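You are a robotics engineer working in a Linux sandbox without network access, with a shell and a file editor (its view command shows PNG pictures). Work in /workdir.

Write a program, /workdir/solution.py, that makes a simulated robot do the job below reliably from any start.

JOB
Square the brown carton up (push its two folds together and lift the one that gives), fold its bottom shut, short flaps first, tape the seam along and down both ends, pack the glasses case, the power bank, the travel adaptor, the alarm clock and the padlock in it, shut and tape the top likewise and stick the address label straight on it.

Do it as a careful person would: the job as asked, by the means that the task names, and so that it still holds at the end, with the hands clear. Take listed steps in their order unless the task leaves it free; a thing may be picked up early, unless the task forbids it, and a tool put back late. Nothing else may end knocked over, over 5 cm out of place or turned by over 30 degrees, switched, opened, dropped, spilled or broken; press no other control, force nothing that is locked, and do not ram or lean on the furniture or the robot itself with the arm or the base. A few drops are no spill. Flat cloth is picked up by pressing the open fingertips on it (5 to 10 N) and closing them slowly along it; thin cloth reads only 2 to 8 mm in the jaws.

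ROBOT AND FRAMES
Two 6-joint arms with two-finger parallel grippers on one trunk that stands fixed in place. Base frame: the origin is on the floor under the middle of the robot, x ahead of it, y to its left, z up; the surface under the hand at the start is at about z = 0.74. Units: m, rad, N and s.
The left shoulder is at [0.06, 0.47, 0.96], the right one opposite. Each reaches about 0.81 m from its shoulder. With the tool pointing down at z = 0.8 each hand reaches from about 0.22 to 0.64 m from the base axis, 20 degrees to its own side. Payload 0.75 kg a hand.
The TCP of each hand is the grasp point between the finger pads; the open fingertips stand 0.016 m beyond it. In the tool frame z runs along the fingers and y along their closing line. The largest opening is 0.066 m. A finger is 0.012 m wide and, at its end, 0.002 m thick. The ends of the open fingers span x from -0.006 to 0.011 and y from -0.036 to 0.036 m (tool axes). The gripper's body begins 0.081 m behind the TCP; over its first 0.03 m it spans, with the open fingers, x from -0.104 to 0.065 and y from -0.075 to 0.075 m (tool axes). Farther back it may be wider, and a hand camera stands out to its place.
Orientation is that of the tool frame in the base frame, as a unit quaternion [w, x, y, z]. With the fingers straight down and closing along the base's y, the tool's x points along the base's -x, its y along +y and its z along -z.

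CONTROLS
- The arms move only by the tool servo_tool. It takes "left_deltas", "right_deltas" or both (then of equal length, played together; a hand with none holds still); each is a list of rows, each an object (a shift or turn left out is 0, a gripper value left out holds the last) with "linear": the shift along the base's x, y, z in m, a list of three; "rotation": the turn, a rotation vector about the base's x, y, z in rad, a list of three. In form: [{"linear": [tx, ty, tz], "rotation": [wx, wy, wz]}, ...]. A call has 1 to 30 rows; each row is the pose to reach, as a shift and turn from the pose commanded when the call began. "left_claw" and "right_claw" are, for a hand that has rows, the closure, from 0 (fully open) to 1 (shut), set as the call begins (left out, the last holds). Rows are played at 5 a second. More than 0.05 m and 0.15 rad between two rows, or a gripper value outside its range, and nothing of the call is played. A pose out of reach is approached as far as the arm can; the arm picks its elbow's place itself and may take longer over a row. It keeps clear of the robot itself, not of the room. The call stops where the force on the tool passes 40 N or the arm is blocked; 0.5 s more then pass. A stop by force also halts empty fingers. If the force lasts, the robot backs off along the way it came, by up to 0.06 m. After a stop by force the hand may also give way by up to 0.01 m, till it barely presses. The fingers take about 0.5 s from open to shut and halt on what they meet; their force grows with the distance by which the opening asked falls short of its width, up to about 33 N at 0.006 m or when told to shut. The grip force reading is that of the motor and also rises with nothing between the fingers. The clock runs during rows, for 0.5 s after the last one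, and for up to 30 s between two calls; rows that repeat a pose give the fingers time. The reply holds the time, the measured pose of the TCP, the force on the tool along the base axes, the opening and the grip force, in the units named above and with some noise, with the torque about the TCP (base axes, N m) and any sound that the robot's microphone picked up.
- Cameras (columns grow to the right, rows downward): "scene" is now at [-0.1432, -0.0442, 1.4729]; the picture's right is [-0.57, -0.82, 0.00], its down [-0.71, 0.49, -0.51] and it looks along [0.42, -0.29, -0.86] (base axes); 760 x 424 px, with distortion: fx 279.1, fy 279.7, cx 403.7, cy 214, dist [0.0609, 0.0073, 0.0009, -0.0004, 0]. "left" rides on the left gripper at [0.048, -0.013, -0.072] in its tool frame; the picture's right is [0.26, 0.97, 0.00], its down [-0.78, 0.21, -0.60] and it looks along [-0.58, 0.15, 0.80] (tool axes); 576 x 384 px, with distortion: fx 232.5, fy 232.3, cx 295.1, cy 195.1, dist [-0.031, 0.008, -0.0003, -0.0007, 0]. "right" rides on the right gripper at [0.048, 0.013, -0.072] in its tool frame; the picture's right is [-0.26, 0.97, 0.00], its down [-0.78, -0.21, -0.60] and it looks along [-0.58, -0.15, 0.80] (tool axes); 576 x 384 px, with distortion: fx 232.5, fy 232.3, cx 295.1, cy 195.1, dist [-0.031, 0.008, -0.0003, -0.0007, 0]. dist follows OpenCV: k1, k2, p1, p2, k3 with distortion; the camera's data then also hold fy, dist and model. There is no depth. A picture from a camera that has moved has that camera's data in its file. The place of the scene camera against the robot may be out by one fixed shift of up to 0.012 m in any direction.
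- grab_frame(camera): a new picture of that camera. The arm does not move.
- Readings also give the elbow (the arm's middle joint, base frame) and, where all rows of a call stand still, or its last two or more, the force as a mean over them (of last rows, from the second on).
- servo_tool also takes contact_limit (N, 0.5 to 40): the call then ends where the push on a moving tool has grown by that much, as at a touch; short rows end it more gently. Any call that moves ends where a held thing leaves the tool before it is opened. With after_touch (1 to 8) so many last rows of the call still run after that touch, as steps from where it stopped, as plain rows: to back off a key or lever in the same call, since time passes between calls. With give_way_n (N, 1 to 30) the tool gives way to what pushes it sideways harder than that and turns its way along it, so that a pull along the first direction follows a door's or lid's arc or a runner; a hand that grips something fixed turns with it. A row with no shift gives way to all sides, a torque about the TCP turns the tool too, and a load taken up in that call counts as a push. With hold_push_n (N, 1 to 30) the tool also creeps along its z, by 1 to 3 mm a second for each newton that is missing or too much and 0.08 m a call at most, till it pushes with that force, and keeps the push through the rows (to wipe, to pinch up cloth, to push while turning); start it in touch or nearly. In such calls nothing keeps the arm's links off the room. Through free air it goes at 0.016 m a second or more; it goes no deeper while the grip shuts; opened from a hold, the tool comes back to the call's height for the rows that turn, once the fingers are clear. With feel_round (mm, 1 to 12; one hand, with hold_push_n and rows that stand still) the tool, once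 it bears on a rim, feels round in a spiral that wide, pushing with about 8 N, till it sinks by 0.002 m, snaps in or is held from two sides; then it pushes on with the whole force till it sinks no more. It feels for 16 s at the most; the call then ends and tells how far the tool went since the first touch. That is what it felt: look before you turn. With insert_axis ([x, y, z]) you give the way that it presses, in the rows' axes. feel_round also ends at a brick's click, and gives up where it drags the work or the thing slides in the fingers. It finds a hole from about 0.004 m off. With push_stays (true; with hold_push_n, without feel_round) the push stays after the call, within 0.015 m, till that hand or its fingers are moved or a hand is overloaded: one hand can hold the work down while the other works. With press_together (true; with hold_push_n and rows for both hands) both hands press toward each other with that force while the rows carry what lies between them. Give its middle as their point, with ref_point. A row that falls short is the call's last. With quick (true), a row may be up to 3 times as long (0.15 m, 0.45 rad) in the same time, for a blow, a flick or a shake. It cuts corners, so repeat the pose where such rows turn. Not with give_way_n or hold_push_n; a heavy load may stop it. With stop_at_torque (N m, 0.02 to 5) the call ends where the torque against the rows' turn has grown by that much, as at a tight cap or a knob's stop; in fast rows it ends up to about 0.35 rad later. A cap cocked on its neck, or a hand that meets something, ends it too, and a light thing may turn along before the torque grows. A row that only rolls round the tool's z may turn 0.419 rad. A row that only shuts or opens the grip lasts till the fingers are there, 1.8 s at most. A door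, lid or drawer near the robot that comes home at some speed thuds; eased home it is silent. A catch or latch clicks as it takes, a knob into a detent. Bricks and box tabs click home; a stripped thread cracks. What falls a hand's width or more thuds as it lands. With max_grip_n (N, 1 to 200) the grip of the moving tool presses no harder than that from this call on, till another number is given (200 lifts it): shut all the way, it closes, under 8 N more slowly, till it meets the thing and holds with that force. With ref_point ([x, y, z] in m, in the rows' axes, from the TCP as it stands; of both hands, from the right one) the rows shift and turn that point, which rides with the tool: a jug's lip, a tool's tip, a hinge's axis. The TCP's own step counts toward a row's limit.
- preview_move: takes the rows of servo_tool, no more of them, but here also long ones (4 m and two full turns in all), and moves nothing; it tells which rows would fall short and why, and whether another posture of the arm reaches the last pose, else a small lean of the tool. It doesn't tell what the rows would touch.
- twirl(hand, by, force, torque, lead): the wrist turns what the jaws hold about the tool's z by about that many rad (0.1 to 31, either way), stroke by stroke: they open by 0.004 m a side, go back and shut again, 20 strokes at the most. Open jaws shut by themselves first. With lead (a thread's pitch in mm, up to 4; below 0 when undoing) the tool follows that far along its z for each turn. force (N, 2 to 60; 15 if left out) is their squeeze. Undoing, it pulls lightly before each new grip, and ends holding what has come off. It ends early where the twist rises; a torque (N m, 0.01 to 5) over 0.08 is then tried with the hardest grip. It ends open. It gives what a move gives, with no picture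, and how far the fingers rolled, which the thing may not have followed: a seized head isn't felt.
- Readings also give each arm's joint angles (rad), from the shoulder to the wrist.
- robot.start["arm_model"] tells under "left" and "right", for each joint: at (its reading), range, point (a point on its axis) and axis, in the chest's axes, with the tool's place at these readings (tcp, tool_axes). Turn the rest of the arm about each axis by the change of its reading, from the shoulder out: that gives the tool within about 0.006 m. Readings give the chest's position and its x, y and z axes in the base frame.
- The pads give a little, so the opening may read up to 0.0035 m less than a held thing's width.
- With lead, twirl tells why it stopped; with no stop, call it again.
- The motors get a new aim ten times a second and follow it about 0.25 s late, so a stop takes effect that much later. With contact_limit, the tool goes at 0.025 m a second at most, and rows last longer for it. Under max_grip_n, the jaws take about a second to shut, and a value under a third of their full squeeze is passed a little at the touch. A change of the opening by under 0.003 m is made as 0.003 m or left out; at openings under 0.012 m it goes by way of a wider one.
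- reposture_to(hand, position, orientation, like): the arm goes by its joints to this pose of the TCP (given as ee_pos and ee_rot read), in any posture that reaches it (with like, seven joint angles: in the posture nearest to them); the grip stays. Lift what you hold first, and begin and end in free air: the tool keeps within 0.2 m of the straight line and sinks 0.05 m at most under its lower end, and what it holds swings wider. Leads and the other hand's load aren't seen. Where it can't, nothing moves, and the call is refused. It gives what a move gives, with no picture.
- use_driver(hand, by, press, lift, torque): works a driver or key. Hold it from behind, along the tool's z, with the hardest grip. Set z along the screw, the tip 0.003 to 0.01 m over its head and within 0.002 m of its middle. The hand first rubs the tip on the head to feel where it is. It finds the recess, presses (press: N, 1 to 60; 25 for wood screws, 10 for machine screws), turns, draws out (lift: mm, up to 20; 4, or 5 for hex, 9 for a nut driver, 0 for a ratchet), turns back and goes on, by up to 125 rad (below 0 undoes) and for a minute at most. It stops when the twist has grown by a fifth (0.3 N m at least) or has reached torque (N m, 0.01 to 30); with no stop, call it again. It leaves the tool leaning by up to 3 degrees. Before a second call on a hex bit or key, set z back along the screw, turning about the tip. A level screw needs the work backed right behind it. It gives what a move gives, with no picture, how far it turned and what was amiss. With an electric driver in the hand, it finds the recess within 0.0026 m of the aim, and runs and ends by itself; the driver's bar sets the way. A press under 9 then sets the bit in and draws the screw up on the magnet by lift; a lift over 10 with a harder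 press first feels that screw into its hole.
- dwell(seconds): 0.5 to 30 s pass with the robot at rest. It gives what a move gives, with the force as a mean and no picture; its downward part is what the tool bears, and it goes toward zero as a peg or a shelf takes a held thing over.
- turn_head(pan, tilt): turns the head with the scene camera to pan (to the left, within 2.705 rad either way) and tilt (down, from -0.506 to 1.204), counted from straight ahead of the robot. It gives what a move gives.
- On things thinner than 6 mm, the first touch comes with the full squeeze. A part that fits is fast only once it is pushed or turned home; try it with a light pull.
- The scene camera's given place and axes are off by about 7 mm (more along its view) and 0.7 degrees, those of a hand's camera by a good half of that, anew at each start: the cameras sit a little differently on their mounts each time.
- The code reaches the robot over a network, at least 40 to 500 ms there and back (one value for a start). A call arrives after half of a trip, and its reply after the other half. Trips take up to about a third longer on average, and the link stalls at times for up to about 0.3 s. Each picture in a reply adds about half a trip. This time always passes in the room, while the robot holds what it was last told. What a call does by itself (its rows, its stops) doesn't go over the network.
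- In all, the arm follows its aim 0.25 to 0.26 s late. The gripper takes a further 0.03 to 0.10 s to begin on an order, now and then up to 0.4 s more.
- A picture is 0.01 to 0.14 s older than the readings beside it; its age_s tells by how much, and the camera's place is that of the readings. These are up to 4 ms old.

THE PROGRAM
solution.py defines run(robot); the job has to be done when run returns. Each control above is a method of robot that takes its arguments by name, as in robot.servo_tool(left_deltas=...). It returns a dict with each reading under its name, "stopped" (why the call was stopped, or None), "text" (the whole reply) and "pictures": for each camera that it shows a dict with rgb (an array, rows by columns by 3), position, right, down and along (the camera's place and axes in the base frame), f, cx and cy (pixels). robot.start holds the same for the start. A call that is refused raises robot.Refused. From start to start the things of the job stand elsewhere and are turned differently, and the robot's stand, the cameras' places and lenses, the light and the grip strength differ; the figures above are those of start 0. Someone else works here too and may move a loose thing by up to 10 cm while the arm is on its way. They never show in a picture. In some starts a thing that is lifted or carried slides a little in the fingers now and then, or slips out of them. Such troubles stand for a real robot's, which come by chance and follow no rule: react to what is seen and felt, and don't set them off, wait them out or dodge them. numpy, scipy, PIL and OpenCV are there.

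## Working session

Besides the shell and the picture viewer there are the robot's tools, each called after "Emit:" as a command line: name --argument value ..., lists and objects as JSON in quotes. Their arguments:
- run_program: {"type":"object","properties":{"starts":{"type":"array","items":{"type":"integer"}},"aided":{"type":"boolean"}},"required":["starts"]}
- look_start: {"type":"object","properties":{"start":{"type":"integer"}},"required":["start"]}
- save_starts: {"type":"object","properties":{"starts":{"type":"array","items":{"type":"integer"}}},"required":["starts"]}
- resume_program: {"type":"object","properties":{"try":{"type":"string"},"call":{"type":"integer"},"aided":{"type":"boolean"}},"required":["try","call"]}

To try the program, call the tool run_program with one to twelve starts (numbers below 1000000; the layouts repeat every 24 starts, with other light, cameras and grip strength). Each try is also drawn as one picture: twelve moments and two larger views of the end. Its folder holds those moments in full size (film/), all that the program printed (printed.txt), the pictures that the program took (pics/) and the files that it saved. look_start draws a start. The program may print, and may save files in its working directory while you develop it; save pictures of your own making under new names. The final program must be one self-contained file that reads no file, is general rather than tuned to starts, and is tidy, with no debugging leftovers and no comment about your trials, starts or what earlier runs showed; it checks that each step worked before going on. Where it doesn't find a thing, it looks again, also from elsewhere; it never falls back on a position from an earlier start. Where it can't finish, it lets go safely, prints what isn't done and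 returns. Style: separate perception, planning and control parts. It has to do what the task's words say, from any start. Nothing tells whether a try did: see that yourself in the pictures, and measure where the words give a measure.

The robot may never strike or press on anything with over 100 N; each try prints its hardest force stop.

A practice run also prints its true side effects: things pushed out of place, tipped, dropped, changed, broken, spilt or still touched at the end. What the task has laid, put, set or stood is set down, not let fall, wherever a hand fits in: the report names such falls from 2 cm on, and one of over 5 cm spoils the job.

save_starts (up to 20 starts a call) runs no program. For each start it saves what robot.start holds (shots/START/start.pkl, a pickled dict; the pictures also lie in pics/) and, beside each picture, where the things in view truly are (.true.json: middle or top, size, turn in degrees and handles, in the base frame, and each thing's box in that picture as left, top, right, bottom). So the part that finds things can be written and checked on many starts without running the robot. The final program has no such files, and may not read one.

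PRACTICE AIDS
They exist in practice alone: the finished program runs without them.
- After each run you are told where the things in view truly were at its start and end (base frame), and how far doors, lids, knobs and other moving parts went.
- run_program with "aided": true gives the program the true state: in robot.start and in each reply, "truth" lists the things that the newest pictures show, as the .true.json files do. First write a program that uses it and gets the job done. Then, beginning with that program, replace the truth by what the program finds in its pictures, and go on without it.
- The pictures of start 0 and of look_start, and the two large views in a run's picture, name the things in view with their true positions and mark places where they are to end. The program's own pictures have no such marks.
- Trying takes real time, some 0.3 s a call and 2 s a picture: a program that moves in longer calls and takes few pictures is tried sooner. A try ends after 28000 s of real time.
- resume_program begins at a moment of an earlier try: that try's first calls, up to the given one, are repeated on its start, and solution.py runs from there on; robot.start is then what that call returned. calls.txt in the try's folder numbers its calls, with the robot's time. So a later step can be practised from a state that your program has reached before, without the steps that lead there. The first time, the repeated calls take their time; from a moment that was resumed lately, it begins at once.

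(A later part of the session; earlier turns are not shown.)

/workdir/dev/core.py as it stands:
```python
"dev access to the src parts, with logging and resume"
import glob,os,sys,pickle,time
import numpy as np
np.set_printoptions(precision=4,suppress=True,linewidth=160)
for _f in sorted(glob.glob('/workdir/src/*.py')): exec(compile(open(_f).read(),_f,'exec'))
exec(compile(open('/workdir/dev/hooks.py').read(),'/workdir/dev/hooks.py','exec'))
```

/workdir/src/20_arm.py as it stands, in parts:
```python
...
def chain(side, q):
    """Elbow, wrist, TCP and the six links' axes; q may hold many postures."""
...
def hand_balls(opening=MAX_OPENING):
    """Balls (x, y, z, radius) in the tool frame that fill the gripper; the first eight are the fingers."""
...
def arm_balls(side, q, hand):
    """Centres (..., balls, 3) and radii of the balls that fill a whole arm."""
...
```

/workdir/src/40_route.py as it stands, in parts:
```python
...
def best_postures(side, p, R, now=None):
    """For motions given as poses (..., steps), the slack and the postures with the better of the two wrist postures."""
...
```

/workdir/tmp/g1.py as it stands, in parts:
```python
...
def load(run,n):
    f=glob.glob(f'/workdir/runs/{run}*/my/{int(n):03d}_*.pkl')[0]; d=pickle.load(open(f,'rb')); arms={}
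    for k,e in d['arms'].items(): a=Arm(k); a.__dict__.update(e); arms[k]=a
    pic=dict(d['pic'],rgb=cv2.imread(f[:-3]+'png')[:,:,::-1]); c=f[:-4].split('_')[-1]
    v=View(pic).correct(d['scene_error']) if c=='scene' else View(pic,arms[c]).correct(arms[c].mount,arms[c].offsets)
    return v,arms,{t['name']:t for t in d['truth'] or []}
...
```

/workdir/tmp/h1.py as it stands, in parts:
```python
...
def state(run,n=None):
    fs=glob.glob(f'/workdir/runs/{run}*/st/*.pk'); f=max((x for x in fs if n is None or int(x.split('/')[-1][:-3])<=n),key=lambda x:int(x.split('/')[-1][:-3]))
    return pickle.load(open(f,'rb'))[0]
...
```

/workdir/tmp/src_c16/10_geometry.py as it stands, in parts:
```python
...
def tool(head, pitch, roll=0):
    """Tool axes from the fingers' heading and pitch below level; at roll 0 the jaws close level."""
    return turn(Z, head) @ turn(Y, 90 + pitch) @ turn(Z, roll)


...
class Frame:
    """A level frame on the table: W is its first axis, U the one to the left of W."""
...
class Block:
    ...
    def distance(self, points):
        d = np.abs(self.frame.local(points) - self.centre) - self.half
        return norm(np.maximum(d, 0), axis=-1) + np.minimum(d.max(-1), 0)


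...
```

```bash
cd /workdir && grep -n -A30 "an arm fell short" runs/118_start8/log.txt | cut -c1-260 | head -70; sed -n '660,682p' runs/118_start8/calls.txt | cut -c1-200
```

```text
765:tape_shut: an arm fell short
766-WHERE 667 FellShort attempt:20 tape_shut:139 hold_shut:120 bring:27 shift:101 squeeze:113 move:175 play:155
767-[668 t=1614] l p=[ 0.308 -0.086  0.827] e=[-1  0 -1] re=[0 0 0] f=[-2  6 -3] op=0.0658
768-[668 t=1614] r p=[ 0.455 -0.337  0.824] e=[ 0  0 -1] re=[0 0 0] f=[-5 -5  2] op=0.066
769-[669 t=1615] l p=[ 0.308 -0.086  0.827] e=[-1  0 -1] re=[0 0 0] f=[-4  5 -4] op=0.0658
770-[670 t=1616] l p=[ 0.308 -0.086  0.827] e=[ 20 -35 -40] re=[0 0 0] f=[ 2 -4 -9] op=0.0658
771-   >> 670 left hand out of reach, approached as far as the arm can: row 1 (row 1: the arm would meet the robot's body; short by 0.015 m and 0.0 rad)
772-[671 t=1617] l p=[ 0.308 -0.085  0.827] e=[1 1 0] re=[0 0 0] f=[  1  -5 -10] op=0.0658
773-[671 t=1617] r p=[ 0.455 -0.336  0.824] e=[ 1  1 -1] re=[0 0 0] f=[-4 -5  2] op=0.066
774-[672 t=1619] l p=[ 0.308 -0.085  0.827] e=[1 1 0] re=[0 0 0] f=[  0  -3 -11] op=0.0658
775-[673 t=1620] l p=[ 0.308 -0.085  0.827] e=[ 21 -34 -40] re=[0 0 0] f=[  1  -4 -11] op=0.0658
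776-   >> 673 left hand out of reach, approached as far as the arm can: row 1 (row 1: the arm would meet the robot's body; short by 0.017 m and 0.017 rad)
777-[674 t=1621] l p=[ 0.307 -0.085  0.828] e=[-1  0  0] re=[0 0 0] f=[  2  -5 -11] op=0.0658
778-[674 t=1621] r p=[ 0.455 -0.336  0.824] e=[ 1  1 -1] re=[0 0 0] f=[-3 -6  2] op=0.066
779-[675 t=1623] l p=[ 0.307 -0.085  0.828] e=[-1  0  0] re=[0 0 0] f=[  1  -5 -11] op=0.0658
780-[676 t=1624] l p=[ 0.307 -0.085  0.828] e=[ 20 -34 -39] re=[0 0 0] f=[  1  -5 -11] op=0.0658
781-   >> 676 left hand out of reach, approached as far as the arm can: row 1 (row 1: the arm would meet the robot's body; short by 0.019 m and 0.017 rad)
782-[677 t=1625] l p=[ 0.307 -0.085  0.828] e=[0 0 1] re=[0 0 0] f=[ 0 -3 -9] op=0.0658
783-[677 t=1625] r p=[ 0.455 -0.336  0.824] e=[ 1  1 -1] re=[0 0 0] f=[-2 -5  0] op=0.066
784-[678 t=1626] l p=[ 0.307 -0.085  0.828] e=[0 0 1] re=[0 0 0] f=[ 0 -2 -9] op=0.0658
785-[679 t=1628] l p=[ 0.308 -0.085  0.828] e=[ 20 -34 -39] re=[0 0 0] f=[ 0 -1 -9] op=0.0658
786-   >> 679 left hand out of reach, approached as far as the arm can: row 1 (row 1: the arm would meet the robot's body; short by 0.019 m and 0.017 rad)
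787-FAILED 679 Traceback (most recent call last):
788-  File "/workdir/dev/hooks.py", line 124, in whole
789-    j.attempt(*step)
790-    ~~~~~~~~~^^^^^^^
791-  File "/workdir/src/60_job.py", line 25, in attempt
792-    self.let_go()
793-    ~~~~~~~~~~~^^
794-  File "/workdir/dev/hooks.py", line 133, in _let
795-    return _lg(s)
660 1601.1 s servo_tool
661 1604.5 s servo_tool
662 1606.3 s servo_tool
663 1607.8 s servo_tool
664 1608.8 s servo_tool
665 1610.1 s servo_tool
666 1611.3 s servo_tool
667 1612.6 s servo_tool
668 1613.7 s servo_tool
669 1615.3 s servo_tool
670 1616.3 s servo_tool
671 1617.3 s servo_tool
672 1618.9 s servo_tool
673 1620.0 s servo_tool
674 1621.0 s servo_tool
675 1622.7 s servo_tool
676 1623.7 s servo_tool
677 1624.7 s servo_tool
678 1626.5 s servo_tool
679 1627.6 s servo_tool
```

```bash
cd /workdir && sed -n '735,766p' runs/118_start8/log.txt | cut -c1-240; grep -n "would meet" runs/11[0-8]*/log.txt | cut -c1-200 | head -20; cat src/44_sites.py
```

```text
[645 t=1567] l p=[ 0.333 -0.105  0.857] e=[-1  1  1] re=[0 0 0] f=[-2  2 10] op=0.0028
[647 t=1574] l p=[ 0.332 -0.106  0.858] e=[-2  0  1] re=[0 0 0] f=[-1  6  7] op=0.0164
[648 t=1577] l p=[ 0.288 -0.058  0.901] e=[ 0 -1  1] re=[0 0 0] f=[ 5 -9 -8] op=0.0168
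[649 t=1584] l p=[0.291 0.63  1.073] e=[116  15 -16] re=[  5  -6 -11] f=[6 4 4] op=0.0658
[650 t=1585] l p=[0.177 0.618 1.09 ] e=[2 3 1] re=[0 0 0] f=[3 2 4] op=0.0658
[651 t=1586] r p=[ 0.175 -0.613  1.087] e=[ 0  2 -2] re=[0 0 0] f=[1 0 0] op=0.066
FIT 652 (0.3904, -0.2105, 21.9) [89.8 42.1 83.2 40.8 83.2] | T [0.479, -0.175, 0.79] yaw 22.0 tilt 90 
STEP 12 tape the top 652 t=1586 cpu=143
[653 t=1588] l p=[0.176 0.616 1.089] e=[1 1 0] re=[0 0 0] f=[3 2 1] op=0.0658
[654 t=1589] r p=[ 0.175 -0.613  1.087] e=[-1  2 -2] re=[0 0 0] f=[1 0 0] op=0.066
FIT 655 (0.3903, -0.2104, 22.0) [89.8 42.  82.6 43.5 82.9] | T [0.479, -0.175, 0.79] yaw 22.0 tilt 90 
[656 t=1591] l p=[0.176 0.616 1.089] e=[0 1 0] re=[0 0 0] f=[3 2 2] op=0.0658
[657 t=1592] r p=[ 0.175 -0.613  1.087] e=[-1  2 -2] re=[0 0 0] f=[ 0 -1  0] op=0.066
FIT 658 (0.3906, -0.2104, 21.8) [89.9 42.2 83.  40.9 83. ] | T [0.479, -0.175, 0.79] yaw 22.0 tilt 90 
[659 t=1599] l p=[0.472 0.05  0.898] e=[148  94  75] re=[ 6  2 19] f=[-7  6  5] op=0.0658
[660 t=1601] l p=[ 0.322 -0.044  0.827] e=[-2 -1  4] re=[0 0 0] f=[-4  5  7] op=0.0658
[661 t=1604] r p=[ 0.453 -0.376  0.825] e=[-1 -1  2] re=[0 0 0] f=[-8  0  3] op=0.066
[662 t=1606] l p=[ 0.337 -0.075  0.828] e=[0 1 4] re=[0 0 0] f=[-4  9  6] op=0.0658
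[662 t=1606] r p=[ 0.443 -0.347  0.823] e=[ 2 -3  0] re=[0 0 0] f=[11 -2 -6] op=0.066
[663 t=1608] l p=[ 0.338 -0.076  0.827] e=[1 0 4] re=[0 0 0] f=[-5 13  5] op=0.0656
[663 t=1608] r p=[ 0.442 -0.347  0.824] e=[ 1 -4  0] re=[0 0 0] f=[12 -8 -5] op=0.066
[664 t=1609] l p=[ 0.338 -0.076  0.827] e=[1 0 4] re=[0 0 0] f=[-6 14  6] op=0.0656
[664 t=1609] r p=[ 0.442 -0.347  0.824] e=[ 1 -4  0] re=[0 0 0] f=[10 -9 -5] op=0.066
[665 t=1610] l p=[ 0.328 -0.08   0.827] e=[3 0 4] re=[-1  0  0] f=[ 2 -4 -9] op=0.0656
[665 t=1610] r p=[ 0.447 -0.345  0.824] e=[ 1 -5  1] re=[ 0  0 -1] f=[-6 -7  3] op=0.066
[666 t=1611] l p=[ 0.316 -0.083  0.827] e=[1 0 4] re=[0 0 0] f=[  2  -5 -11] op=0.0656
[666 t=1611] r p=[ 0.45  -0.341  0.824] e=[ 1 -5  0] re=[ 0  1 -1] f=[-6 -7  2] op=0.066
[667 t=1613] l p=[ 0.308 -0.086  0.827] e=[4 2 4] re=[ 0  0 -1] f=[-2  5 -3] op=0.0658
[667 t=1613] r p=[ 0.454 -0.337  0.824] e=[ 1 -5  1] re=[ 0  1 -1] f=[-6 -6  2] op=0.066
   >> 667 left hand out of reach, approached as far as the arm can: row 2 (row 2: the arm would meet the robot's body; short by 0.004 m and 0.017 rad)
tape_shut: an arm fell short
WHERE 667 FellShort attempt:20 tape_shut:139 hold_shut:120 bring:27 shift:101 squeeze:113 move:175 play:155
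runs/118_start1/log.txt:776:   >> 668 left hand out of reach, approached as far as the arm can: row 3 (row 3: the arm would meet the robot's body; short by 0.005 m and 0.035 rad)
runs/118_start1/log.txt:933:   >> 778 left hand out of reach, approached as far as the arm can: row 6 (row 6: the arm would meet the robot's body; short by 0.04 m and 0.052 rad)
runs/118_start1/log.txt:955:   >> 798 left hand out of reach, approached as far as the arm can: row 6 (row 6: the arm would meet the robot's body; short by 0.039 m and 0.052 rad)
runs/118_start1/log.txt:962:   >> 802 left hand out of reach, approached as far as the arm can: row 1 (row 1: the arm would meet the robot's body; short by 0.019 m and 0.017 rad)
runs/118_start1/log.txt:967:   >> 805 left hand out of reach, approached as far as the arm can: row 1 (row 1: the arm would meet the robot's body; short by 0.018 m and 0.017 rad)
runs/118_start1/log.txt:972:   >> 808 left hand out of reach, approached as far as the arm can: row 1 (row 1: the arm would meet the robot's body; short by 0.019 m and 0.017 rad)
runs/118_start1/log.txt:977:   >> 811 left hand out of reach, approached as far as the arm can: row 1 (row 1: the arm would meet the robot's body; short by 0.018 m and 0.017 rad)
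runs/118_start18/log.txt:801:   >> 671 left hand out of reach, approached as far as the arm can: row 1 (row 1: the arm would meet the robot's body; short by 0.006 m and 0.035 rad)
runs/118_start18/log.txt:811:   >> 674 left hand out of reach, approached as far as the arm can: row 1 (row 1: the arm would meet the robot's body; short by 0.017 m and 0.017 rad)
runs/118_start18/log.txt:819:   >> 677 left hand out of reach, approached as far as the arm can: row 1 (row 1: the arm would meet the robot's body; short by 0.018 m and 0.017 rad)
runs/118_start18/log.txt:827:   >> 680 left hand out of reach, approached as far as the arm can: row 1 (row 1: the arm would meet the robot's body; short by 0.018 m and 0.017 rad)
runs/118_start18/log.txt:835:   >> 683 left hand out of reach, approached as far as the arm can: row 1 (row 1: the arm would meet the robot's body; short by 0.019 m and 0.017 rad)
runs/118_start8/log.txt:764:   >> 667 left hand out of reach, approached as far as the arm can: row 2 (row 2: the arm would meet the robot's body; short by 0.004 m and 0.017 rad)
runs/118_start8/log.txt:771:   >> 670 left hand out of reach, approached as far as the arm can: row 1 (row 1: the arm would meet the robot's body; short by 0.015 m and 0.0 rad)
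runs/118_start8/log.txt:776:   >> 673 left hand out of reach, approached as far as the arm can: row 1 (row 1: the arm would meet the robot's body; short by 0.017 m and 0.017 rad)
runs/118_start8/log.txt:781:   >> 676 left hand out of reach, approached as far as the arm can: row 1 (row 1: the arm would meet the robot's body; short by 0.019 m and 0.017 rad)
runs/118_start8/log.txt:786:   >> 679 left hand out of reach, approached as far as the arm can: row 1 (row 1: the arm would meet the robot's body; short by 0.019 m and 0.017 rad)
# ======================================================================== planning: where the carton is worked on

class Stage:
    """What one stage of the work needs: the hands' motions, and room and table for the carton, in its frame."""

    def __init__(self, motions, body, feet):
        self.motions = [(side, *stacked(filled_in(poses, 0.04, 0.16))) for side, poses in motions]
        self.body, self.feet = body, np.array([(w, u, TABLE_Z) for w, u in feet])

    def __add__(self, other):
        both = Stage([], np.r_[self.body, other.body], np.r_[self.feet, other.feet][:, :2])
        both.motions = self.motions + other.motions
        return both

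    def rate(self, sites, table, blocks, floor=-0.5):
        """For sites (x, y, yaw), how well the stage can be done there: 1 is amply, 0 barely."""
        R, origin = about(2, rad(sites[:, 2])), np.c_[sites[:, :2], np.zeros(len(sites))]
        feet = origin[:, None] + self.feet @ R.swapaxes(1, 2)
        score = on_table(table, feet).min(1) / 0.02
        live = score > floor
        body = origin[live, None] + self.body @ R[live].swapaxes(1, 2)
        score[live] = np.minimum(score[live], np.min([block.distance(body).min(1) for block in blocks], 0) / 0.02)
        for clear in (False, True):
            for side, p, axes in self.motions:
                live = score > floor
                room, paths = best_postures(side, origin[live, None] + p @ R[live].swapaxes(1, 2), R[live, None] @ axes)
                rating = clearance(side, paths, hand_balls(), blocks).min(1) / 0.015 if clear else room / 0.15
                score[live] = np.minimum(score[live], rating)
        return score

    def swept(self, site):
        """Balls (x, y, z, radius) that the carton and the arms pass through at a site."""
        balls = [np.c_[site.world(self.body), np.full(len(self.body), 0.015)]]
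        for side, p, axes in self.motions:
            centres, radii = arm_balls(side, best_postures(side, site.world(p), site.R @ axes)[1], hand_balls())
            balls.append(np.c_[centres.reshape(-1, 3), np.tile(radii, len(centres))])
        return np.concatenate(balls)


def on_table(table, points):
    """How far points lie within the table's edges."""
    return -Block(BASE, table[:2], table[2:4], (0, 2)).distance(points)


def slab(w, u, z, step=0.03):
    """Points that fill a level rectangle."""
    ws, us = (np.linspace(low, high, int((high - low) / step) + 2) for low, high in (w, u))
    return np.array([(a, b, z) for a in ws for b in us])


FOOTPRINT = slab((-0.102, 0.102), (-0.129, 0.129), TABLE_Z + 0.01)
FLAT_PRINT = slab((-0.148, 0.148), (-0.32, 0.13), TABLE_Z + 0.01)
TUBE_HULL = np.r_[tuple(slab((-0.148, 0.148), (-0.129, 0.129), z) for z in (-0.102, 0, 0.102))]
HALF_SHUT_HULL = np.r_[tuple(slab((-0.102, 0.102), (-0.129, 0.129), z) for z in (-0.157, -0.06, 0.04))]
STANDING_FEET = ((-0.06, -0.12), (-0.06, 0.12))


def squaring_stage():
    rising = [at_rising_fold(2, 0.02)] + [raising_fold(shear) for shear, _, _ in SQUARING] + [at_rising_fold(140, 0.06)]
    motions = [('left', [shifted(at_low_fold(0.02), 0.04 * Z), at_low_fold(), LEFT_ASIDE]), ('right', rising)]
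    motions += [(side, [shifted(standing_up(*step, end), -0.06 * Y) for step in ((0, 0.84),) + STANDING_UP[:2]])
                for side, end in END_OF.items()]
    return Stage(motions, FLAT_PRINT, ((-0.06, -0.32), (-0.06, 0.14)))


def standing_up_stage():
    return Stage([(side, [standing_up(*step, end) for step in STANDING_UP] + [standing_up(*STANDING_UP[-1], end, 0.03)])
                  for side, end in END_OF.items()], FOOTPRINT, STANDING_FEET)


def closing_stage(top):
    motions = [(side, [on_short_flap(end, 0, top, 0.03)] + [on_short_flap(end, angle, top) for angle in (0, 60, most)])
               for side, end, most in (('left', 1, 100), ('right', -1, 118))]
    motions += [('left', [pinching(side, 0, top, 0.15)] + [pinching(side, angle, top) for angle in (0, 40, 78)])
                for side in (1, -1)]
    return Stage(motions + [('right', [fork(top, 0.1), fork(top, 0)])], FOOTPRINT, ((-0.07, -0.11), (-0.07, 0.11)))


def taping_stage(top):
    return Stage([('right', taping_way(top) + [taping(0.165, -0.037, -35, top)]), ('left', holding_way(top)),
                  ('right', [pressing_near_flap(40, top, 0.04), pressing_near_flap(90, top)])],
                 FOOTPRINT, ((-0.09, 0), (-0.03, 0.06)) if top == HIGH_TOP else ((-0.05, -0.02), (-0.04, 0.06)))


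def gun_stage():
    return Stage([('right', [at_gun(back=0.08), at_gun(), at_gun(GUN_DROOP)])], slab((-0.15, 0.16), (-0.06, 0.06), GUN_Z), ())


def turning_stage():
    return Stage([(side, [turning_over(*TURNING_OVER[0], end, 0.03)] + [turning_over(*step, end) for step in TURNING_OVER])
                  for side, end in END_OF.items()], FOOTPRINT, STANDING_FEET)


def packing_stage():
    return Stage([('right', stowing(name)) for name in ITEMS], FOOTPRINT, STANDING_FEET)


class LabellingStage(Stage):
    """The left hand comes to the label as far askew as it needs to, and the carton has to keep out of its way."""

    def __init__(self, label):
        options = {skew: best_postures('left', *stacked(filled_in(label.poses(peeling(skew))))) for skew in range(0, -45, -5)}
        self.skew = max(options, key=lambda skew: min(options[skew][0], 0.2) + skew / 400)
        self.at_feeder = arm_balls('left', options[self.skew][1], hand_balls(MAX_OPENING / 2))
        dabs = [dabbing(LABEL_SPOT.at(w, u, 0), gap) for w, u, gap in ((0.06, 0.03, 0.05), (0.06, 0.03, 0), (-0.06, -0.03, 0))]
        motions = [(side, [beside_standing(LOW_TOP, end, gap) for gap in (0.035, 0)]) for side, end in END_OF.items()]
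        super().__init__(motions + [('left', laying(self.skew) + leaving_label(self.skew)), ('right', dabs)],
                         FOOTPRINT, STANDING_FEET)

    def rate(self, sites, table, blocks, floor=-0.5):
        score, (centres, radii) = super().rate(sites, table, blocks, floor), self.at_feeder
        for number in np.flatnonzero(score > floor):
            carton = Block(Frame(*sites[number]), (-0.102, 0.102), (-0.129, 0.129), (0, LOW_TOP))
            score[number] = min(score[number], (carton.distance(centres) - radii).min() / 0.003)
        return score


SITES = np.stack(np.meshgrid(np.arange(0.3, 0.58, 0.01), np.arange(-0.42, -0.05, 0.015), np.arange(-10, 55, 4)), -1)


def choose_site(stage, table, blocks, near):
    """The best site for a stage, also if the carton is a little off it; among ample ones, the nearest to a frame."""
    sites = SITES.reshape(-1, 3)
    for floor in (0.3, -0.5, -9):
        score = np.maximum(stage.rate(sites, table, blocks, floor), floor).reshape(SITES.shape[:-1])
        if score.max() > floor + 0.5:
            break
    merit = np.minimum(score, 1) + np.minimum(minimum_filter(score, 3), 0.7)
    return Frame(*sites[np.argmax(merit.ravel() - 2 * norm((sites - near.numbers) * (1, 1, 0.003), axis=1))])


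def plan_sites(table, blocks, flat, label):
    """For each stage of the work, the stage and a site that is near to the neighbouring stage's."""
    right_of_middle = Frame(0.42, -0.27, 25)
    plan = {}
    for name, stage, near in (('tape bottom', taping_stage(HIGH_TOP), right_of_middle),
                              ('shut bottom', closing_stage(HIGH_TOP), 'tape bottom'),
                              ('stand up', standing_up_stage(), 'shut bottom'), ('square', squaring_stage(), flat),
                              ('turn over', turning_stage(), 'tape bottom'),
                              ('pack', turning_stage() + packing_stage(), Frame(0.42, -0.3, 12)),
                              ('tape top', taping_stage(LOW_TOP), right_of_middle),
                              ('shut top', closing_stage(LOW_TOP), 'tape top'), ('label', LabellingStage(label), 'tape top')):
        plan[name] = stage, choose_site(stage, table, blocks, plan[near][1] if near in plan else near)
    return plan


def frames_between(a, b, count):
    ends = np.array([a.numbers, (b.x, b.y, a.yaw + wrap(b.yaw - a.yaw))])
    return [Frame(*values) for values in np.linspace(*ends, count)]


def plan_slide(start, goal, body, table, blocks):
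    """Frames along which a carton with these body points slides past the blocks."""
    halfway = frames_between(start, goal, 3)[1]

    def way(bend):
        middle = Frame(*(halfway.numbers + bend))
        return frames_between(start, middle, 4) + frames_between(middle, goal, 4)[1:]

    def merit(bend):
        points = np.array([frame.world(body) for frame in way(bend)[1:]])
        room = min(min(block.distance(points).min() for block in blocks), halfway.x + bend[0] - table[0] - 0.05)
        return min(room, 0.02) - 0.05 * norm(bend * (1, 1, 0.003))

    swing = wrap(goal.yaw - start.yaw) / 2
    return way(max(np.array(list(product((0, -0.025, -0.05), (0, -0.03, 0.03), (0, -swing, swing)))), key=merit))


def plan_turn(start, goal, steps, hold, body, blocks):
    """How to turn the carton through steps (angle, height) on its way between two frames, clear of the blocks.

    body(angle) gives its points about the hands' axis. Gives a rating, the frames and the steps.
    """
    angles, heights = np.transpose(steps)
    progress = (angles - angles[0]) / (angles[-1] - angles[0])
    bulge = np.minimum(1.5 * np.sin(np.pi * progress), 1)
    straight = start.numbers + np.outer(progress, frames_between(start, goal, 2)[1].numbers - start.numbers)

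    def way(back, aside, lift):
        frames = [Frame(*numbers).moved(-back * part, -aside * part) for numbers, part in zip(straight, bulge)]
        lifted = np.c_[angles, heights + lift * bulge]
        marks = np.c_[[frame.numbers for frame in frames], lifted]
        marks = np.linspace(marks[:-1], marks[1:], 3, axis=1).reshape(-1, 5)[1:-1]
        points = np.array([Frame(*mark[:3]).world(body(mark[3]) + mark[4] * Z) for mark in marks])
        ratings = [1, min(block.distance(points).min() for block in blocks) / 0.02]
        for side, end in END_OF.items():
            poses = [frame.pose(hold(*step, end)) for frame, step in zip(frames, lifted)]
            room, path = best_postures(side, *stacked(filled_in(poses, 0.04, 0.16)))
            ratings += [room / 0.15, clearance(side, path, hand_balls(), blocks).min() / 0.015 + 0.3]
        return min(ratings) + 0.2 * np.minimum(ratings, 1).mean() - 2 * norm((back, aside, lift)), frames, lifted

    return max((way(*bend) for bend in product((0, 0.02, 0.04, 0.06), (0, 0.03, -0.03), (0, 0.02, 0.04))),
               key=lambda result: result[0])


def plan_flat_slide(start, goal, table, blocks):
    """The legs of the flat carton's way, each as its frames and the hands' poses on it.

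    One hand cannot turn the carton. It presses in the middle, and only brings it to where both hands reach it.
    """
    askew = Frame(goal.x, goal.y, start.yaw)
    both = {side: on_flat_carton(side, u, frames_between(askew, goal, 3)[1]) for side, u in zip(SIDES, (0.095, -0.17))}
    stage = Stage([(side, [shifted(pose, 0.04 * Z), pose]) for side, pose in both.items()], FLAT_PRINT, ((-0.05, -0.097),))
    shifts = np.array(list(product(np.arange(-0.05, 0.09, 0.01), np.arange(-0.06, 0.07, 0.01), [0])))
    merit = np.minimum(stage.rate(askew.numbers + shifts, table, blocks, -9), 1.2) - 5 * norm(shifts, axis=1)
    middle = Frame(*(askew.numbers + shifts[np.argmax(merit)]))
    direct, first, second = (plan_slide(a, b, FLAT_PRINT, table, blocks) for a, b in ((start, goal), (start, middle), (middle, goal)))
    if start.gap(middle)[0] < 0.02 or all(best_postures('left', *stacked([frame.pose(shifted(both['left'], rise * Z)) for frame in direct]))[0] > 0.05
                                          for rise in (0, 0.04)):
        return [(direct, both)]
    return [(first, {'right': on_flat_carton('right', -0.03, first[3])}), (second, both)]
```

```bash
cd /workdir && cat tmp/h1.py; cat src/20_arm.py; grep -n "def beside_standing" -A12 src/42_motions.py
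```

```text
import sys; sys.path.insert(0,'/workdir/dev')
from core import *
def state(run,n=None):
    fs=glob.glob(f'/workdir/runs/{run}*/st/*.pk'); f=max((x for x in fs if n is None or int(x.split('/')[-1][:-3])<=n),key=lambda x:int(x.split('/')[-1][:-3]))
    return pickle.load(open(f,'rb'))[0]
def who(j,side,q,skip=()):
    c,r=arm_balls(side,q,j.rig.arms[side].balls)
    return sorted((round(float((b.distance(c)-r).min()),3),k,int((b.distance(c)-r).argmin())) for k,b in j.rig.blocks.items() if k not in skip)[:3]
# ======================================================================== arm model

SHOULDER = {'left': vec(0.06, 0.47, 0.96), 'right': vec(0.06, -0.47, 0.96)}
JOINT_SIGN = {'left': vec(-1, 1, 1, -1, 1, -1), 'right': vec(1, 1, 1, 1, 1, 1)}
JOINT_LOW = vec(-3.0543, -1.8151, 0.0349, -3.0543, -1.8326, -3.0543)
JOINT_HIGH = vec(3.0543, 1.2217, 3.1067, 3.0543, 2.1991, 3.0543)
ELBOW_BENT = 0.72                      # a straighter elbow misreads forces
UPPER_ARM, FOREARM, HAND = vec(0.0596, 0, 0.3), 0.3, 0.1997
FINGERTIP = vec(0.0037, 0, 0.016)
MAX_OPENING = 0.066
SAG = vec(0.011, 0.003, 0.0026, 0.013, 0.013, 0.03)          # rad per N m of the arm's own weight
GIVE = vec(0.011, 0.0038, 0.0044, 0.013, 0.013, 0.096)       # rad per N m of any other load


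def about(axis, angle):
    """Rotation matrices about the y (1) or z (2) axis for an array of angles."""
    R = np.zeros(np.shape(angle) + (3, 3))
    i, j = (axis + 1) % 3, (axis + 2) % 3
    R[..., axis, axis] = 1
    R[..., i, i] = R[..., j, j] = np.cos(angle)
    R[..., j, i] = np.sin(angle)
    R[..., i, j] = -R[..., j, i]
    return R


def chain(side, q):
    """Elbow, wrist, TCP and the six links' axes; q may hold many postures."""
    q = q * JOINT_SIGN[side]
    axes = [about(2, q[..., 0])]
    for joint, axis in enumerate((1, 1, 2, 1, 2), 1):
        axes.append(axes[-1] @ about(axis, q[..., joint]))
    elbow = SHOULDER[side] + axes[1] @ UPPER_ARM
    wrist = elbow + axes[2][..., 2] * FOREARM
    return elbow, wrist, wrist + axes[5][..., 2] * HAND, axes


def forward(side, q):
    _, _, tcp, axes = chain(side, q)
    return tcp, axes[5]


def stacked(poses):
    return np.array([p for p, _ in poses]), np.array([R for _, R in poses])


def inverse(side, p, R):
    """Both wrist postures for poses of any shape, as (..., 2, 6); out of reach the elbow comes out straight."""
    w = p - R[..., 2] * HAND - SHOULDER[side]
    upper, crook = norm(UPPER_ARM), np.arctan2(UPPER_ARM[0], UPPER_ARM[2])
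    bend = np.arccos(np.clip(((w * w).sum(-1) - upper ** 2 - FOREARM ** 2) / (2 * upper * FOREARM), -1, 1))
    waist = np.arctan2(w[..., 1], w[..., 0])
    lift = (np.arctan2(np.hypot(w[..., 0], w[..., 1]), w[..., 2]) - crook
            - np.arctan2(FOREARM * np.sin(bend), upper + FOREARM * np.cos(bend)))
    M = (about(2, waist) @ about(1, lift + bend + crook)).swapaxes(-1, -2) @ R
    both = [np.stack([waist, lift, bend + crook, np.arctan2(s * M[..., 1, 2], s * M[..., 0, 2]),
                      s * np.arccos(np.clip(M[..., 2, 2], -1, 1)), np.arctan2(s * M[..., 2, 1], -s * M[..., 2, 0])], -1)
            for s in (1, -1)]
    return np.stack(both, -2) * JOINT_SIGN[side]


def follow(pairs, q):
    """From pairs of postures (..., steps, 2, 6), those that follow on q without a jump."""
    path = []
    for pair in np.moveaxis(pairs, -3, 0):
        first, second = pair[..., 0, :], pair[..., 1, :]
        q = np.where(np.abs(first - q).sum(-1, keepdims=True) < np.abs(second - q).sum(-1, keepdims=True), first, second)
        path.append(q)
    return np.stack(path, -2)


def steadied(path):
    """A run of postures with the stretches bridged in which the wrist is nearly straight and would whirl."""
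    steps = np.arange(len(path))
    kept = (np.abs(path[:, 4]) > 0.08) | (steps == 0) | (steps == steps[-1])
    return np.transpose([np.interp(steps, steps[kept], joint[kept]) for joint in path.T])


def joint_room(path):
    """How far runs of postures (..., steps, 6) keep from the joints' ends and from a straight elbow (rad)."""
    return np.minimum(np.minimum(path - JOINT_LOW, JOINT_HIGH - path).min(-1), path[..., 2] - ELBOW_BENT).min(-1)


def largest_step(path):
    return np.abs(np.diff(path, axis=-2)).max((-1, -2), initial=0)


def slack(path):
    """The joints' room, or less where the wrist has to whirl."""
    return np.minimum(joint_room(path), 1.6 - 2 * largest_step(path))


def joint_torques(side, q, loads):
    """Torques from loads given as (point, force, number of joints that bear it)."""
    elbow, wrist, _, axes = chain(side, q)
    directions = np.array([R[:, a] for R, a in zip(axes, (2, 1, 1, 2, 1, 2))]) * JOINT_SIGN[side][:, None]
    pivots = np.array([SHOULDER[side], SHOULDER[side], elbow, wrist, wrist, wrist])
    torques = np.zeros(6)
    for point, force, n in loads:
        torques[:n] += (np.cross(point - pivots[:n], force) * directions[:n]).sum(1)
    return torques


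def own_weight(side, q):
    elbow, wrist, _, axes = chain(side, q)
    masses = ((0.8, 0.3 * SHOULDER[side] + 0.7 * elbow, 2), (0.32, 0.65 * elbow + 0.35 * wrist, 3),
              (0.41, 0.17 * elbow + 0.83 * wrist, 4), (0.115, wrist + axes[5][:, 2] * 0.047, 5),
              (0.55, wrist + axes[5] @ vec(-0.012, 0, 0.1), 6))
    return joint_torques(side, q, [(point, -9.81 * mass * Z, n) for mass, point, n in masses])


def tip_at(point, R, tip=FINGERTIP):
    """The pose that puts the middle of the fingertips at a point."""
    return point - R @ tip, R


def closure_for(opening):
    """The gripper's value for an opening; one close to the largest is made the largest."""
    return 0 if opening > MAX_OPENING - 0.005 else 1 - opening / MAX_OPENING


def hand_balls(opening=MAX_OPENING):
    """Balls (x, y, z, radius) in the tool frame that fill the gripper; the first eight are the fingers."""
    fingers = [(x, s * (opening / 2 + y), z, r) for x, y, z, r in
               ((0.004, 0.001, 0.011, 0.005), (0.003, 0.005, -0.004, 0.008),
                (0.002, 0.011, -0.024, 0.014), (0.0, 0.011, -0.05, 0.022)) for s in (1, -1)]
    rail = [(0, y, -0.093, 0.02) for y in (-0.058, -0.03, 0, 0.03, 0.058)]
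    cameras = [(-0.082, 0, -0.105, 0.028), (-0.045, 0, -0.12, 0.02), (0.05, 0.01, -0.085, 0.017),
               (0.05, -0.01, -0.085, 0.017)]
    motors = [(0, 0, -0.13, 0.035), (0, 0, -0.165, 0.035), (0, 0, -0.2, 0.038)]
    return np.array(fingers + rail + cameras + motors)


def arm_balls(side, q, hand):
    """Centres (..., balls, 3) and radii of the balls that fill a whole arm."""
    elbow, wrist, tcp, axes = chain(side, q)
    links = [elbow + f * (wrist - elbow) for f in (0, 0.2, 0.4, 0.6, 0.8)]
    links += [elbow + f * (SHOULDER[side] - elbow) for f in (0.2, 0.4)]
    centres = np.concatenate([tcp[..., None, :] + hand[:, :3] @ axes[5].swapaxes(-1, -2), np.stack(links, -2)], -2)
    return centres, np.r_[hand[:, 3], [0.04] * len(links)]


78:def beside_standing(top, end, gap=0.0):
79-    """An open hand on a short wall of the standing carton. The pads grip only with their end or their +x edge."""
80-    depth, R = (0.02, tool(-90, 0)) if end > 0 else (0.025, turn(Y, -15) @ tool(90, 46, 180))
81-    return tip_at(vec(0, end * (HALF_U + BOARD / 2 + gap), top - depth), R)
82-
83-
84-def flap_axes(outward, angle):
85-    """The directions along a flap that is folded in by an angle, and out of its outer face."""
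86-    return cos(angle) * Z - sin(angle) * outward, cos(angle) * outward + sin(angle) * Z
87-
88-
89-def on_short_flap(end, angle, top, gap=0.0):
90-    along, out = flap_axes(end * Y, angle)
```

```bash
cd /workdir && cat > tmp/m1.py <<'E'
import sys; sys.path.insert(0,'/workdir/tmp')
from h1 import *
from g1 import load
np.set_printoptions(precision=3,suppress=True,linewidth=200)
for run,ns in (('118_start8',(666,667,670)),('118_start1',(668,778,798)),('118_start18',(670,671))):
    j=state(run,ns[0])
    print(run,{k:str(np.round(v[1].numbers,3)) for k,v in j.plan.items() if k in('tape top','shut top','label')})
    for n in ns:
        r=load(run,n)
        r=r[-1] if isinstance(r,tuple) else r
        q=np.delete(r['left_joint angles'],2)
        e,w,t,ax=chain('left',q)
        c,rr=arm_balls('left',q,hand_balls())
        print(n,'q',q,'elbow',e,'wrist',w,'tcp',t,'x',ax[5][:,0], 'body',[(round(float((b.distance(c)-rr).min()),3),int((b.distance(c)-rr).argmin())) for b in ROBOT_BODY])
E
cat tmp/g1.py | head -20; python3 tmp/m1.py; grep -l "would meet" runs/*/log.txt | tr '\n' ' '
```

```text
import sys; sys.path.insert(0,'/workdir/dev')
from core import *
def load(run,n):
    f=glob.glob(f'/workdir/runs/{run}*/my/{int(n):03d}_*.pkl')[0]; d=pickle.load(open(f,'rb')); arms={}
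    for k,e in d['arms'].items(): a=Arm(k); a.__dict__.update(e); arms[k]=a
    pic=dict(d['pic'],rgb=cv2.imread(f[:-3]+'png')[:,:,::-1]); c=f[:-4].split('_')[-1]
    v=View(pic).correct(d['scene_error']) if c=='scene' else View(pic,arms[c]).correct(arms[c].mount,arms[c].offsets)
    return v,arms,{t['name']:t for t in d['truth'] or []}
def gun_frame(pose,lean=GUN_DROOP):
    G=pose[1]@gun_in_hand(lean).T; return pose[0]-G@GUN_GRIP,G
if __name__=='__main__':
    v,arms,T=load(sys.argv[1],sys.argv[2]); t=T['red tape gun']; o,G=gun_frame(arms['right'].pose)
    print('centre err in gun frame',(vec(*t['centre'])-o)@G,'handle',(vec(*t['handles'][0])-o)@G,'should be',[-0.0939,-0.0179,0],t['foot_top_z'],'roller model',o+G@ROLLER)
118_start8 {'tape top': '[ 0.37 -0.21 42.  ]', 'shut top': '[ 0.39 -0.21 22.  ]', 'label': '[ 0.37 -0.18 10.  ]'}
runs/118_start1/log.txt runs/118_start18/log.txt runs/118_start8/log.txt Traceback (most recent call last):
  File "/workdir/tmp/m1.py", line 9, in <module>
    r=load(run,n)
  File "/workdir/tmp/g1.py", line 4, in load
    f=glob.glob(f'/workdir/runs/{run}*/my/{int(n):03d}_*.pkl')[0]; d=pickle.load(open(f,'rb')); arms={}
      ~~~~~~~~~~~~~~~~~~~~~~~~~~~~~~~~~~~~~~~~~~~~~~~~~~~~~~~~^^^
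IndexError: list index out of range
```

```bash
cd /workdir && cat > tmp/m1.py <<'E'
import sys; sys.path.insert(0,'/workdir/tmp')
from h1 import *
np.set_printoptions(precision=3,suppress=True,linewidth=200)
for d in sorted(glob.glob('/workdir/runs/11[0-8]_*')):
    run=d.split('/')[-1]
    try: j=state(run)
    except Exception as e: continue
    print(run,{k:str(np.round(v[1].numbers,3)) for k,v in j.plan.items() if k in('tape bottom','tape top','shut top','label')})
R0=tool(-90,0)
for p,yaw in (((0.308,-0.086,0.827),34),((0.316,-0.083,0.827),31),((0.288,-0.12,0.867),34)):
    R=Frame(0,0,yaw).R@R0
    q=best_postures('left',vec(*p)[None],R[None])[1][0]
    e,w,t,ax=chain('left',q)
    c,rr=arm_balls('left',q,hand_balls())
    print('q',q,'elbow',e,'wrist',w,'tcp',t,'x',ax[5][:,0], 'body',[(round(float((b.distance(c)-rr).min()),3),int((b.distance(c)-rr).argmin())) for b in ROBOT_BODY])
E
python3 tmp/m1.py; diff tmp/src_c16/44_sites.py src/44_sites.py; diff tmp/src_c16/42_motions.py src/42_motions.py; grep -n "would meet" -B1 runs/118_start1/log.txt | cut -c1-150 | head -12
```

```text
110_start14 {'tape bottom': '[ 0.42  -0.255 30.   ]', 'tape top': '[ 0.41 -0.24 34.  ]', 'shut top': '[ 0.44  -0.225 18.   ]'}
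111_start14 {'tape bottom': '[ 0.42  -0.255 30.   ]', 'tape top': '[ 0.41 -0.24 34.  ]', 'shut top': '[ 0.44  -0.225 18.   ]', 'label': '[ 0.4   -0.165  2.   ]'}
111_start8 {'tape bottom': '[ 0.37  -0.255 34.   ]', 'tape top': '[ 0.41 -0.24 34.  ]', 'shut top': '[ 0.4  -0.21 22.  ]', 'label': '[ 0.42 -0.21 10.  ]'}
112_start14 {'tape bottom': '[ 0.42  -0.255 30.   ]', 'tape top': '[ 0.39 -0.27 22.  ]', 'shut top': '[ 0.43  -0.225 14.   ]', 'label': '[ 0.42 -0.21 10.  ]'}
112_start16 {'tape bottom': '[ 0.42  -0.255 30.   ]', 'tape top': '[ 0.39 -0.27 22.  ]', 'shut top': '[ 0.43 -0.24 18.  ]', 'label': '[ 0.42 -0.21 10.  ]'}
112_start3 {'tape bottom': '[ 0.42  -0.255 30.   ]', 'tape top': '[ 0.39 -0.27 22.  ]', 'shut top': '[ 0.43  -0.225 14.   ]', 'label': '[ 0.42 -0.21 30.  ]'}
113_start1 {'tape bottom': '[ 0.42  -0.255 30.   ]', 'tape top': '[ 0.37 -0.21 42.  ]', 'shut top': '[ 0.37 -0.21 18.  ]', 'label': '[ 0.4  -0.24 26.  ]'}
113_start2 {'tape bottom': '[ 0.42  -0.255 30.   ]', 'tape top': '[ 0.39 -0.27 22.  ]', 'shut top': '[ 0.43 -0.24 18.  ]', 'label': '[ 0.4   -0.225  6.   ]'}
113_start3 {'tape bottom': '[ 0.42  -0.255 30.   ]', 'tape top': '[ 0.39 -0.27 22.  ]', 'shut top': '[ 0.43  -0.225 14.   ]', 'label': '[ 0.42 -0.21 30.  ]'}
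113_start4 {'tape bottom': '[ 0.42  -0.255 30.   ]', 'tape top': '[ 0.39 -0.27 22.  ]', 'shut top': '[ 0.39  -0.255 14.   ]', 'label': '[ 0.38 -0.24  6.  ]'}
113_start5 {'tape bottom': '[ 0.42  -0.255 30.   ]', 'tape top': '[ 0.39 -0.27 22.  ]', 'shut top': '[ 0.39  -0.255 14.   ]', 'label': '[ 0.39 -0.24 22.  ]'}
113_start6 {'tape bottom': '[ 0.42  -0.255 30.   ]', 'tape top': '[ 0.39 -0.27 22.  ]', 'shut top': '[ 0.39  -0.255 14.   ]', 'label': '[ 0.37 -0.21 14.  ]'}
113_start7 {'tape bottom': '[ 0.42  -0.255 30.   ]', 'tape top': '[ 0.39 -0.27 22.  ]', 'shut top': '[ 0.43  -0.225 14.   ]', 'label': '[ 0.43 -0.18 18.  ]'}
113_start8 {'tape bottom': '[ 0.42  -0.255 30.   ]', 'tape top': '[ 0.37 -0.21 42.  ]', 'shut top': '[ 0.39 -0.21 22.  ]', 'label': '[ 0.37 -0.18 10.  ]'}
114_start6 {'tape bottom': '[ 0.42  -0.255 30.   ]', 'tape top': '[ 0.39 -0.27 22.  ]', 'shut top': '[ 0.39  -0.255 14.   ]', 'label': '[ 0.37 -0.21 14.  ]'}
115_start1 {'tape bottom': '[ 0.42  -0.255 30.   ]', 'tape top': '[ 0.37 -0.21 42.  ]', 'shut top': '[ 0.37 -0.21 18.  ]', 'label': '[ 0.4  -0.24 26.  ]'}
115_start2 {'tape bottom': '[ 0.42  -0.255 30.   ]', 'tape top': '[ 0.39 -0.27 22.  ]', 'shut top': '[ 0.43 -0.24 18.  ]', 'label': '[ 0.4   -0.225  6.   ]'}
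115_start3 {'tape bottom': '[ 0.42  -0.255 30.   ]', 'tape top': '[ 0.39 -0.27 22.  ]', 'shut top': '[ 0.43  -0.225 14.   ]', 'label': '[ 0.42  -0.225 30.   ]'}
115_start4 {'tape bottom': '[ 0.42  -0.255 30.   ]', 'tape top': '[ 0.39 -0.27 22.  ]', 'shut top': '[ 0.39  -0.255 14.   ]', 'label': '[ 0.38 -0.24  6.  ]'}
115_start5 {'tape bottom': '[ 0.42  -0.255 30.   ]', 'tape top': '[ 0.39 -0.27 22.  ]', 'shut top': '[ 0.39  -0.255 14.   ]', 'label': '[ 0.39 -0.24 22.  ]'}
115_start6 {'tape bottom': '[ 0.42  -0.255 30.   ]', 'tape top': '[ 0.39 -0.27 22.  ]', 'shut top': '[ 0.39  -0.255 14.   ]', 'label': '[ 0.37 -0.21 14.  ]'}
115_start7 {'tape bottom': '[ 0.42  -0.255 30.   ]', 'tape top': '[ 0.39 -0.27 22.  ]', 'shut top': '[ 0.44  -0.225 18.   ]', 'label': '[ 0.43 -0.18 14.  ]'}
115_start8 {'tape bottom': '[ 0.42  -0.255 30.   ]', 'tape top': '[ 0.37 -0.21 42.  ]', 'shut top': '[ 0.39 -0.21 22.  ]', 'label': '[ 0.37 -0.18 10.  ]'}
117_start1 {'tape bottom': '[ 0.42  -0.255 30.   ]', 'tape top': '[ 0.37 -0.21 42.  ]', 'shut top': '[ 0.37 -0.21 18.  ]', 'label': '[ 0.4  -0.24 26.  ]'}
118_start1 {'tape bottom': '[ 0.42  -0.255 30.   ]', 'tape top': '[ 0.39 -0.27 22.  ]', 'shut top': '[ 0.43  -0.225 14.   ]', 'label': '[ 0.4  -0.21 30.  ]'}
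118_start12 {'tape bottom': '[ 0.42  -0.255 30.   ]', 'tape top': '[ 0.39 -0.27 22.  ]', 'shut top': '[ 0.43  -0.225 14.   ]', 'label': '[ 0.4  -0.21 30.  ]'}
118_start16 {'tape bottom': '[ 0.42  -0.255 30.   ]', 'tape top': '[ 0.39 -0.27 22.  ]', 'shut top': '[ 0.43 -0.24 18.  ]', 'label': '[ 0.42 -0.21 10.  ]'}
118_start18 {'tape bottom': '[ 0.42  -0.255 30.   ]', 'tape top': '[ 0.4   -0.225 42.   ]', 'shut top': '[ 0.44  -0.195 22.   ]', 'label': '[ 0.45 -0.21 34.  ]'}
118_start2 {'tape bottom': '[ 0.42  -0.255 30.   ]', 'tape top': '[ 0.39 -0.27 22.  ]', 'shut top': '[ 0.43 -0.24 18.  ]', 'label': '[ 0.4   -0.225  6.   ]'}
118_start8 {'tape bottom': '[ 0.42  -0.255 30.   ]', 'tape top': '[ 0.37 -0.21 42.  ]', 'shut top': '[ 0.39 -0.21 22.  ]', 'label': '[ 0.37 -0.18 10.  ]'}
q [ 1.235  0.924  1.739  0.288 -1.109 -0.131] elbow [0.151 0.21  1.093] wrist [0.196 0.08  0.827] tcp [ 0.308 -0.086  0.827] x [ 0. -0. -1.] body [(-0.022, 19), (0.064, 26), (0.334, 5)]
q [ 1.189  0.921  1.748  0.179 -1.105 -0.081] elbow [0.162 0.215 1.094] wrist [0.213 0.088 0.827] tcp [ 0.316 -0.083  0.827] x [ 0. -0. -1.] body [(-0.005, 19), (0.062, 26), (0.341, 1)]
q [ 1.303  0.858  1.664  0.393 -0.988 -0.225] elbow [0.13  0.214 1.111] wrist [0.176 0.046 0.867] tcp [ 0.288 -0.12   0.867] x [ 0. -0. -1.] body [(-0.006, 19), (0.067, 26), (0.295, 5)]
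19c19
<         score = -Block(BASE, table[:2], table[2:4], (0, 2)).distance(feet).max(1) / 0.02
---
>         score = on_table(table, feet).min(1) / 0.02
37a38,42
> 
> 
> def on_table(table, points):
>     """How far points lie within the table's edges."""
>     return -Block(BASE, table[:2], table[2:4], (0, 2)).distance(points)
135c135
<     return point * (0, 0, 1) - (0.0037 * R[:, 0]) * (1, 1, 0) + offset * X + back * unit(Z - R[:, 2]), R
---
>     return point * (0, 0, 1) - (0.0037 * R[:, 0]) * (1, 1, 0) + offset * X - back * R[:, 2], R
138,140c138,142
< def on_item(name, head, pitch, gap=0.0):
<     """The shut fingers on the middle of an item's top."""
<     return tip_at((TABLE_Z + ITEMS[name].height + 0.001 + gap) * Z, tool(head, pitch))
---
> def behind_item(name, way, head, pitch, gap):
>     """The shut fingers near the table, a gap from the side of an item that is to be pushed this way in its frame."""
>     block = item_block(name, BASE)
>     point = block.centre * (1, 1, 0) - way * (abs(way @ block.half) + gap) + (TABLE_Z + 0.007) * Z
>     return tip_at(point, tool(head, pitch))
775-[668 t=1392] r p=[ 0.448 -0.368  0.825] e=[  1 -10   2] re=[ 0  1 -2] f=[-3 -7  2] op=0.0659
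776:   >> 668 left hand out of reach, approached as far as the arm can: row 3 (row 3: the arm would meet the robot's body; short by 0.005 m and 0.035 
--
932-[778 t=1613] l p=[ 0.314 -0.052  0.842] e=[33 10 19] re=[1 1 3] f=[-2  5  8] op=0.0659
933:   >> 778 left hand out of reach, approached as far as the arm can: row 6 (row 6: the arm would meet the robot's body; short by 0.04 m and 0.052 r
--
954-[798 t=1642] l p=[ 0.314 -0.053  0.84 ] e=[32  9 17] re=[0 1 3] f=[-2  5  6] op=0.0659
955:   >> 798 left hand out of reach, approached as far as the arm can: row 6 (row 6: the arm would meet the robot's body; short by 0.039 m and 0.052 
--
961-[802 t=1645] l p=[ 0.314 -0.054  0.84 ] e=[ 22 -34 -41] re=[0 0 0] f=[-2  5  7] op=0.0659
962:   >> 802 left hand out of reach, approached as far as the arm can: row 1 (row 1: the arm would meet the robot's body; short by 0.019 m and 0.017 
--
```

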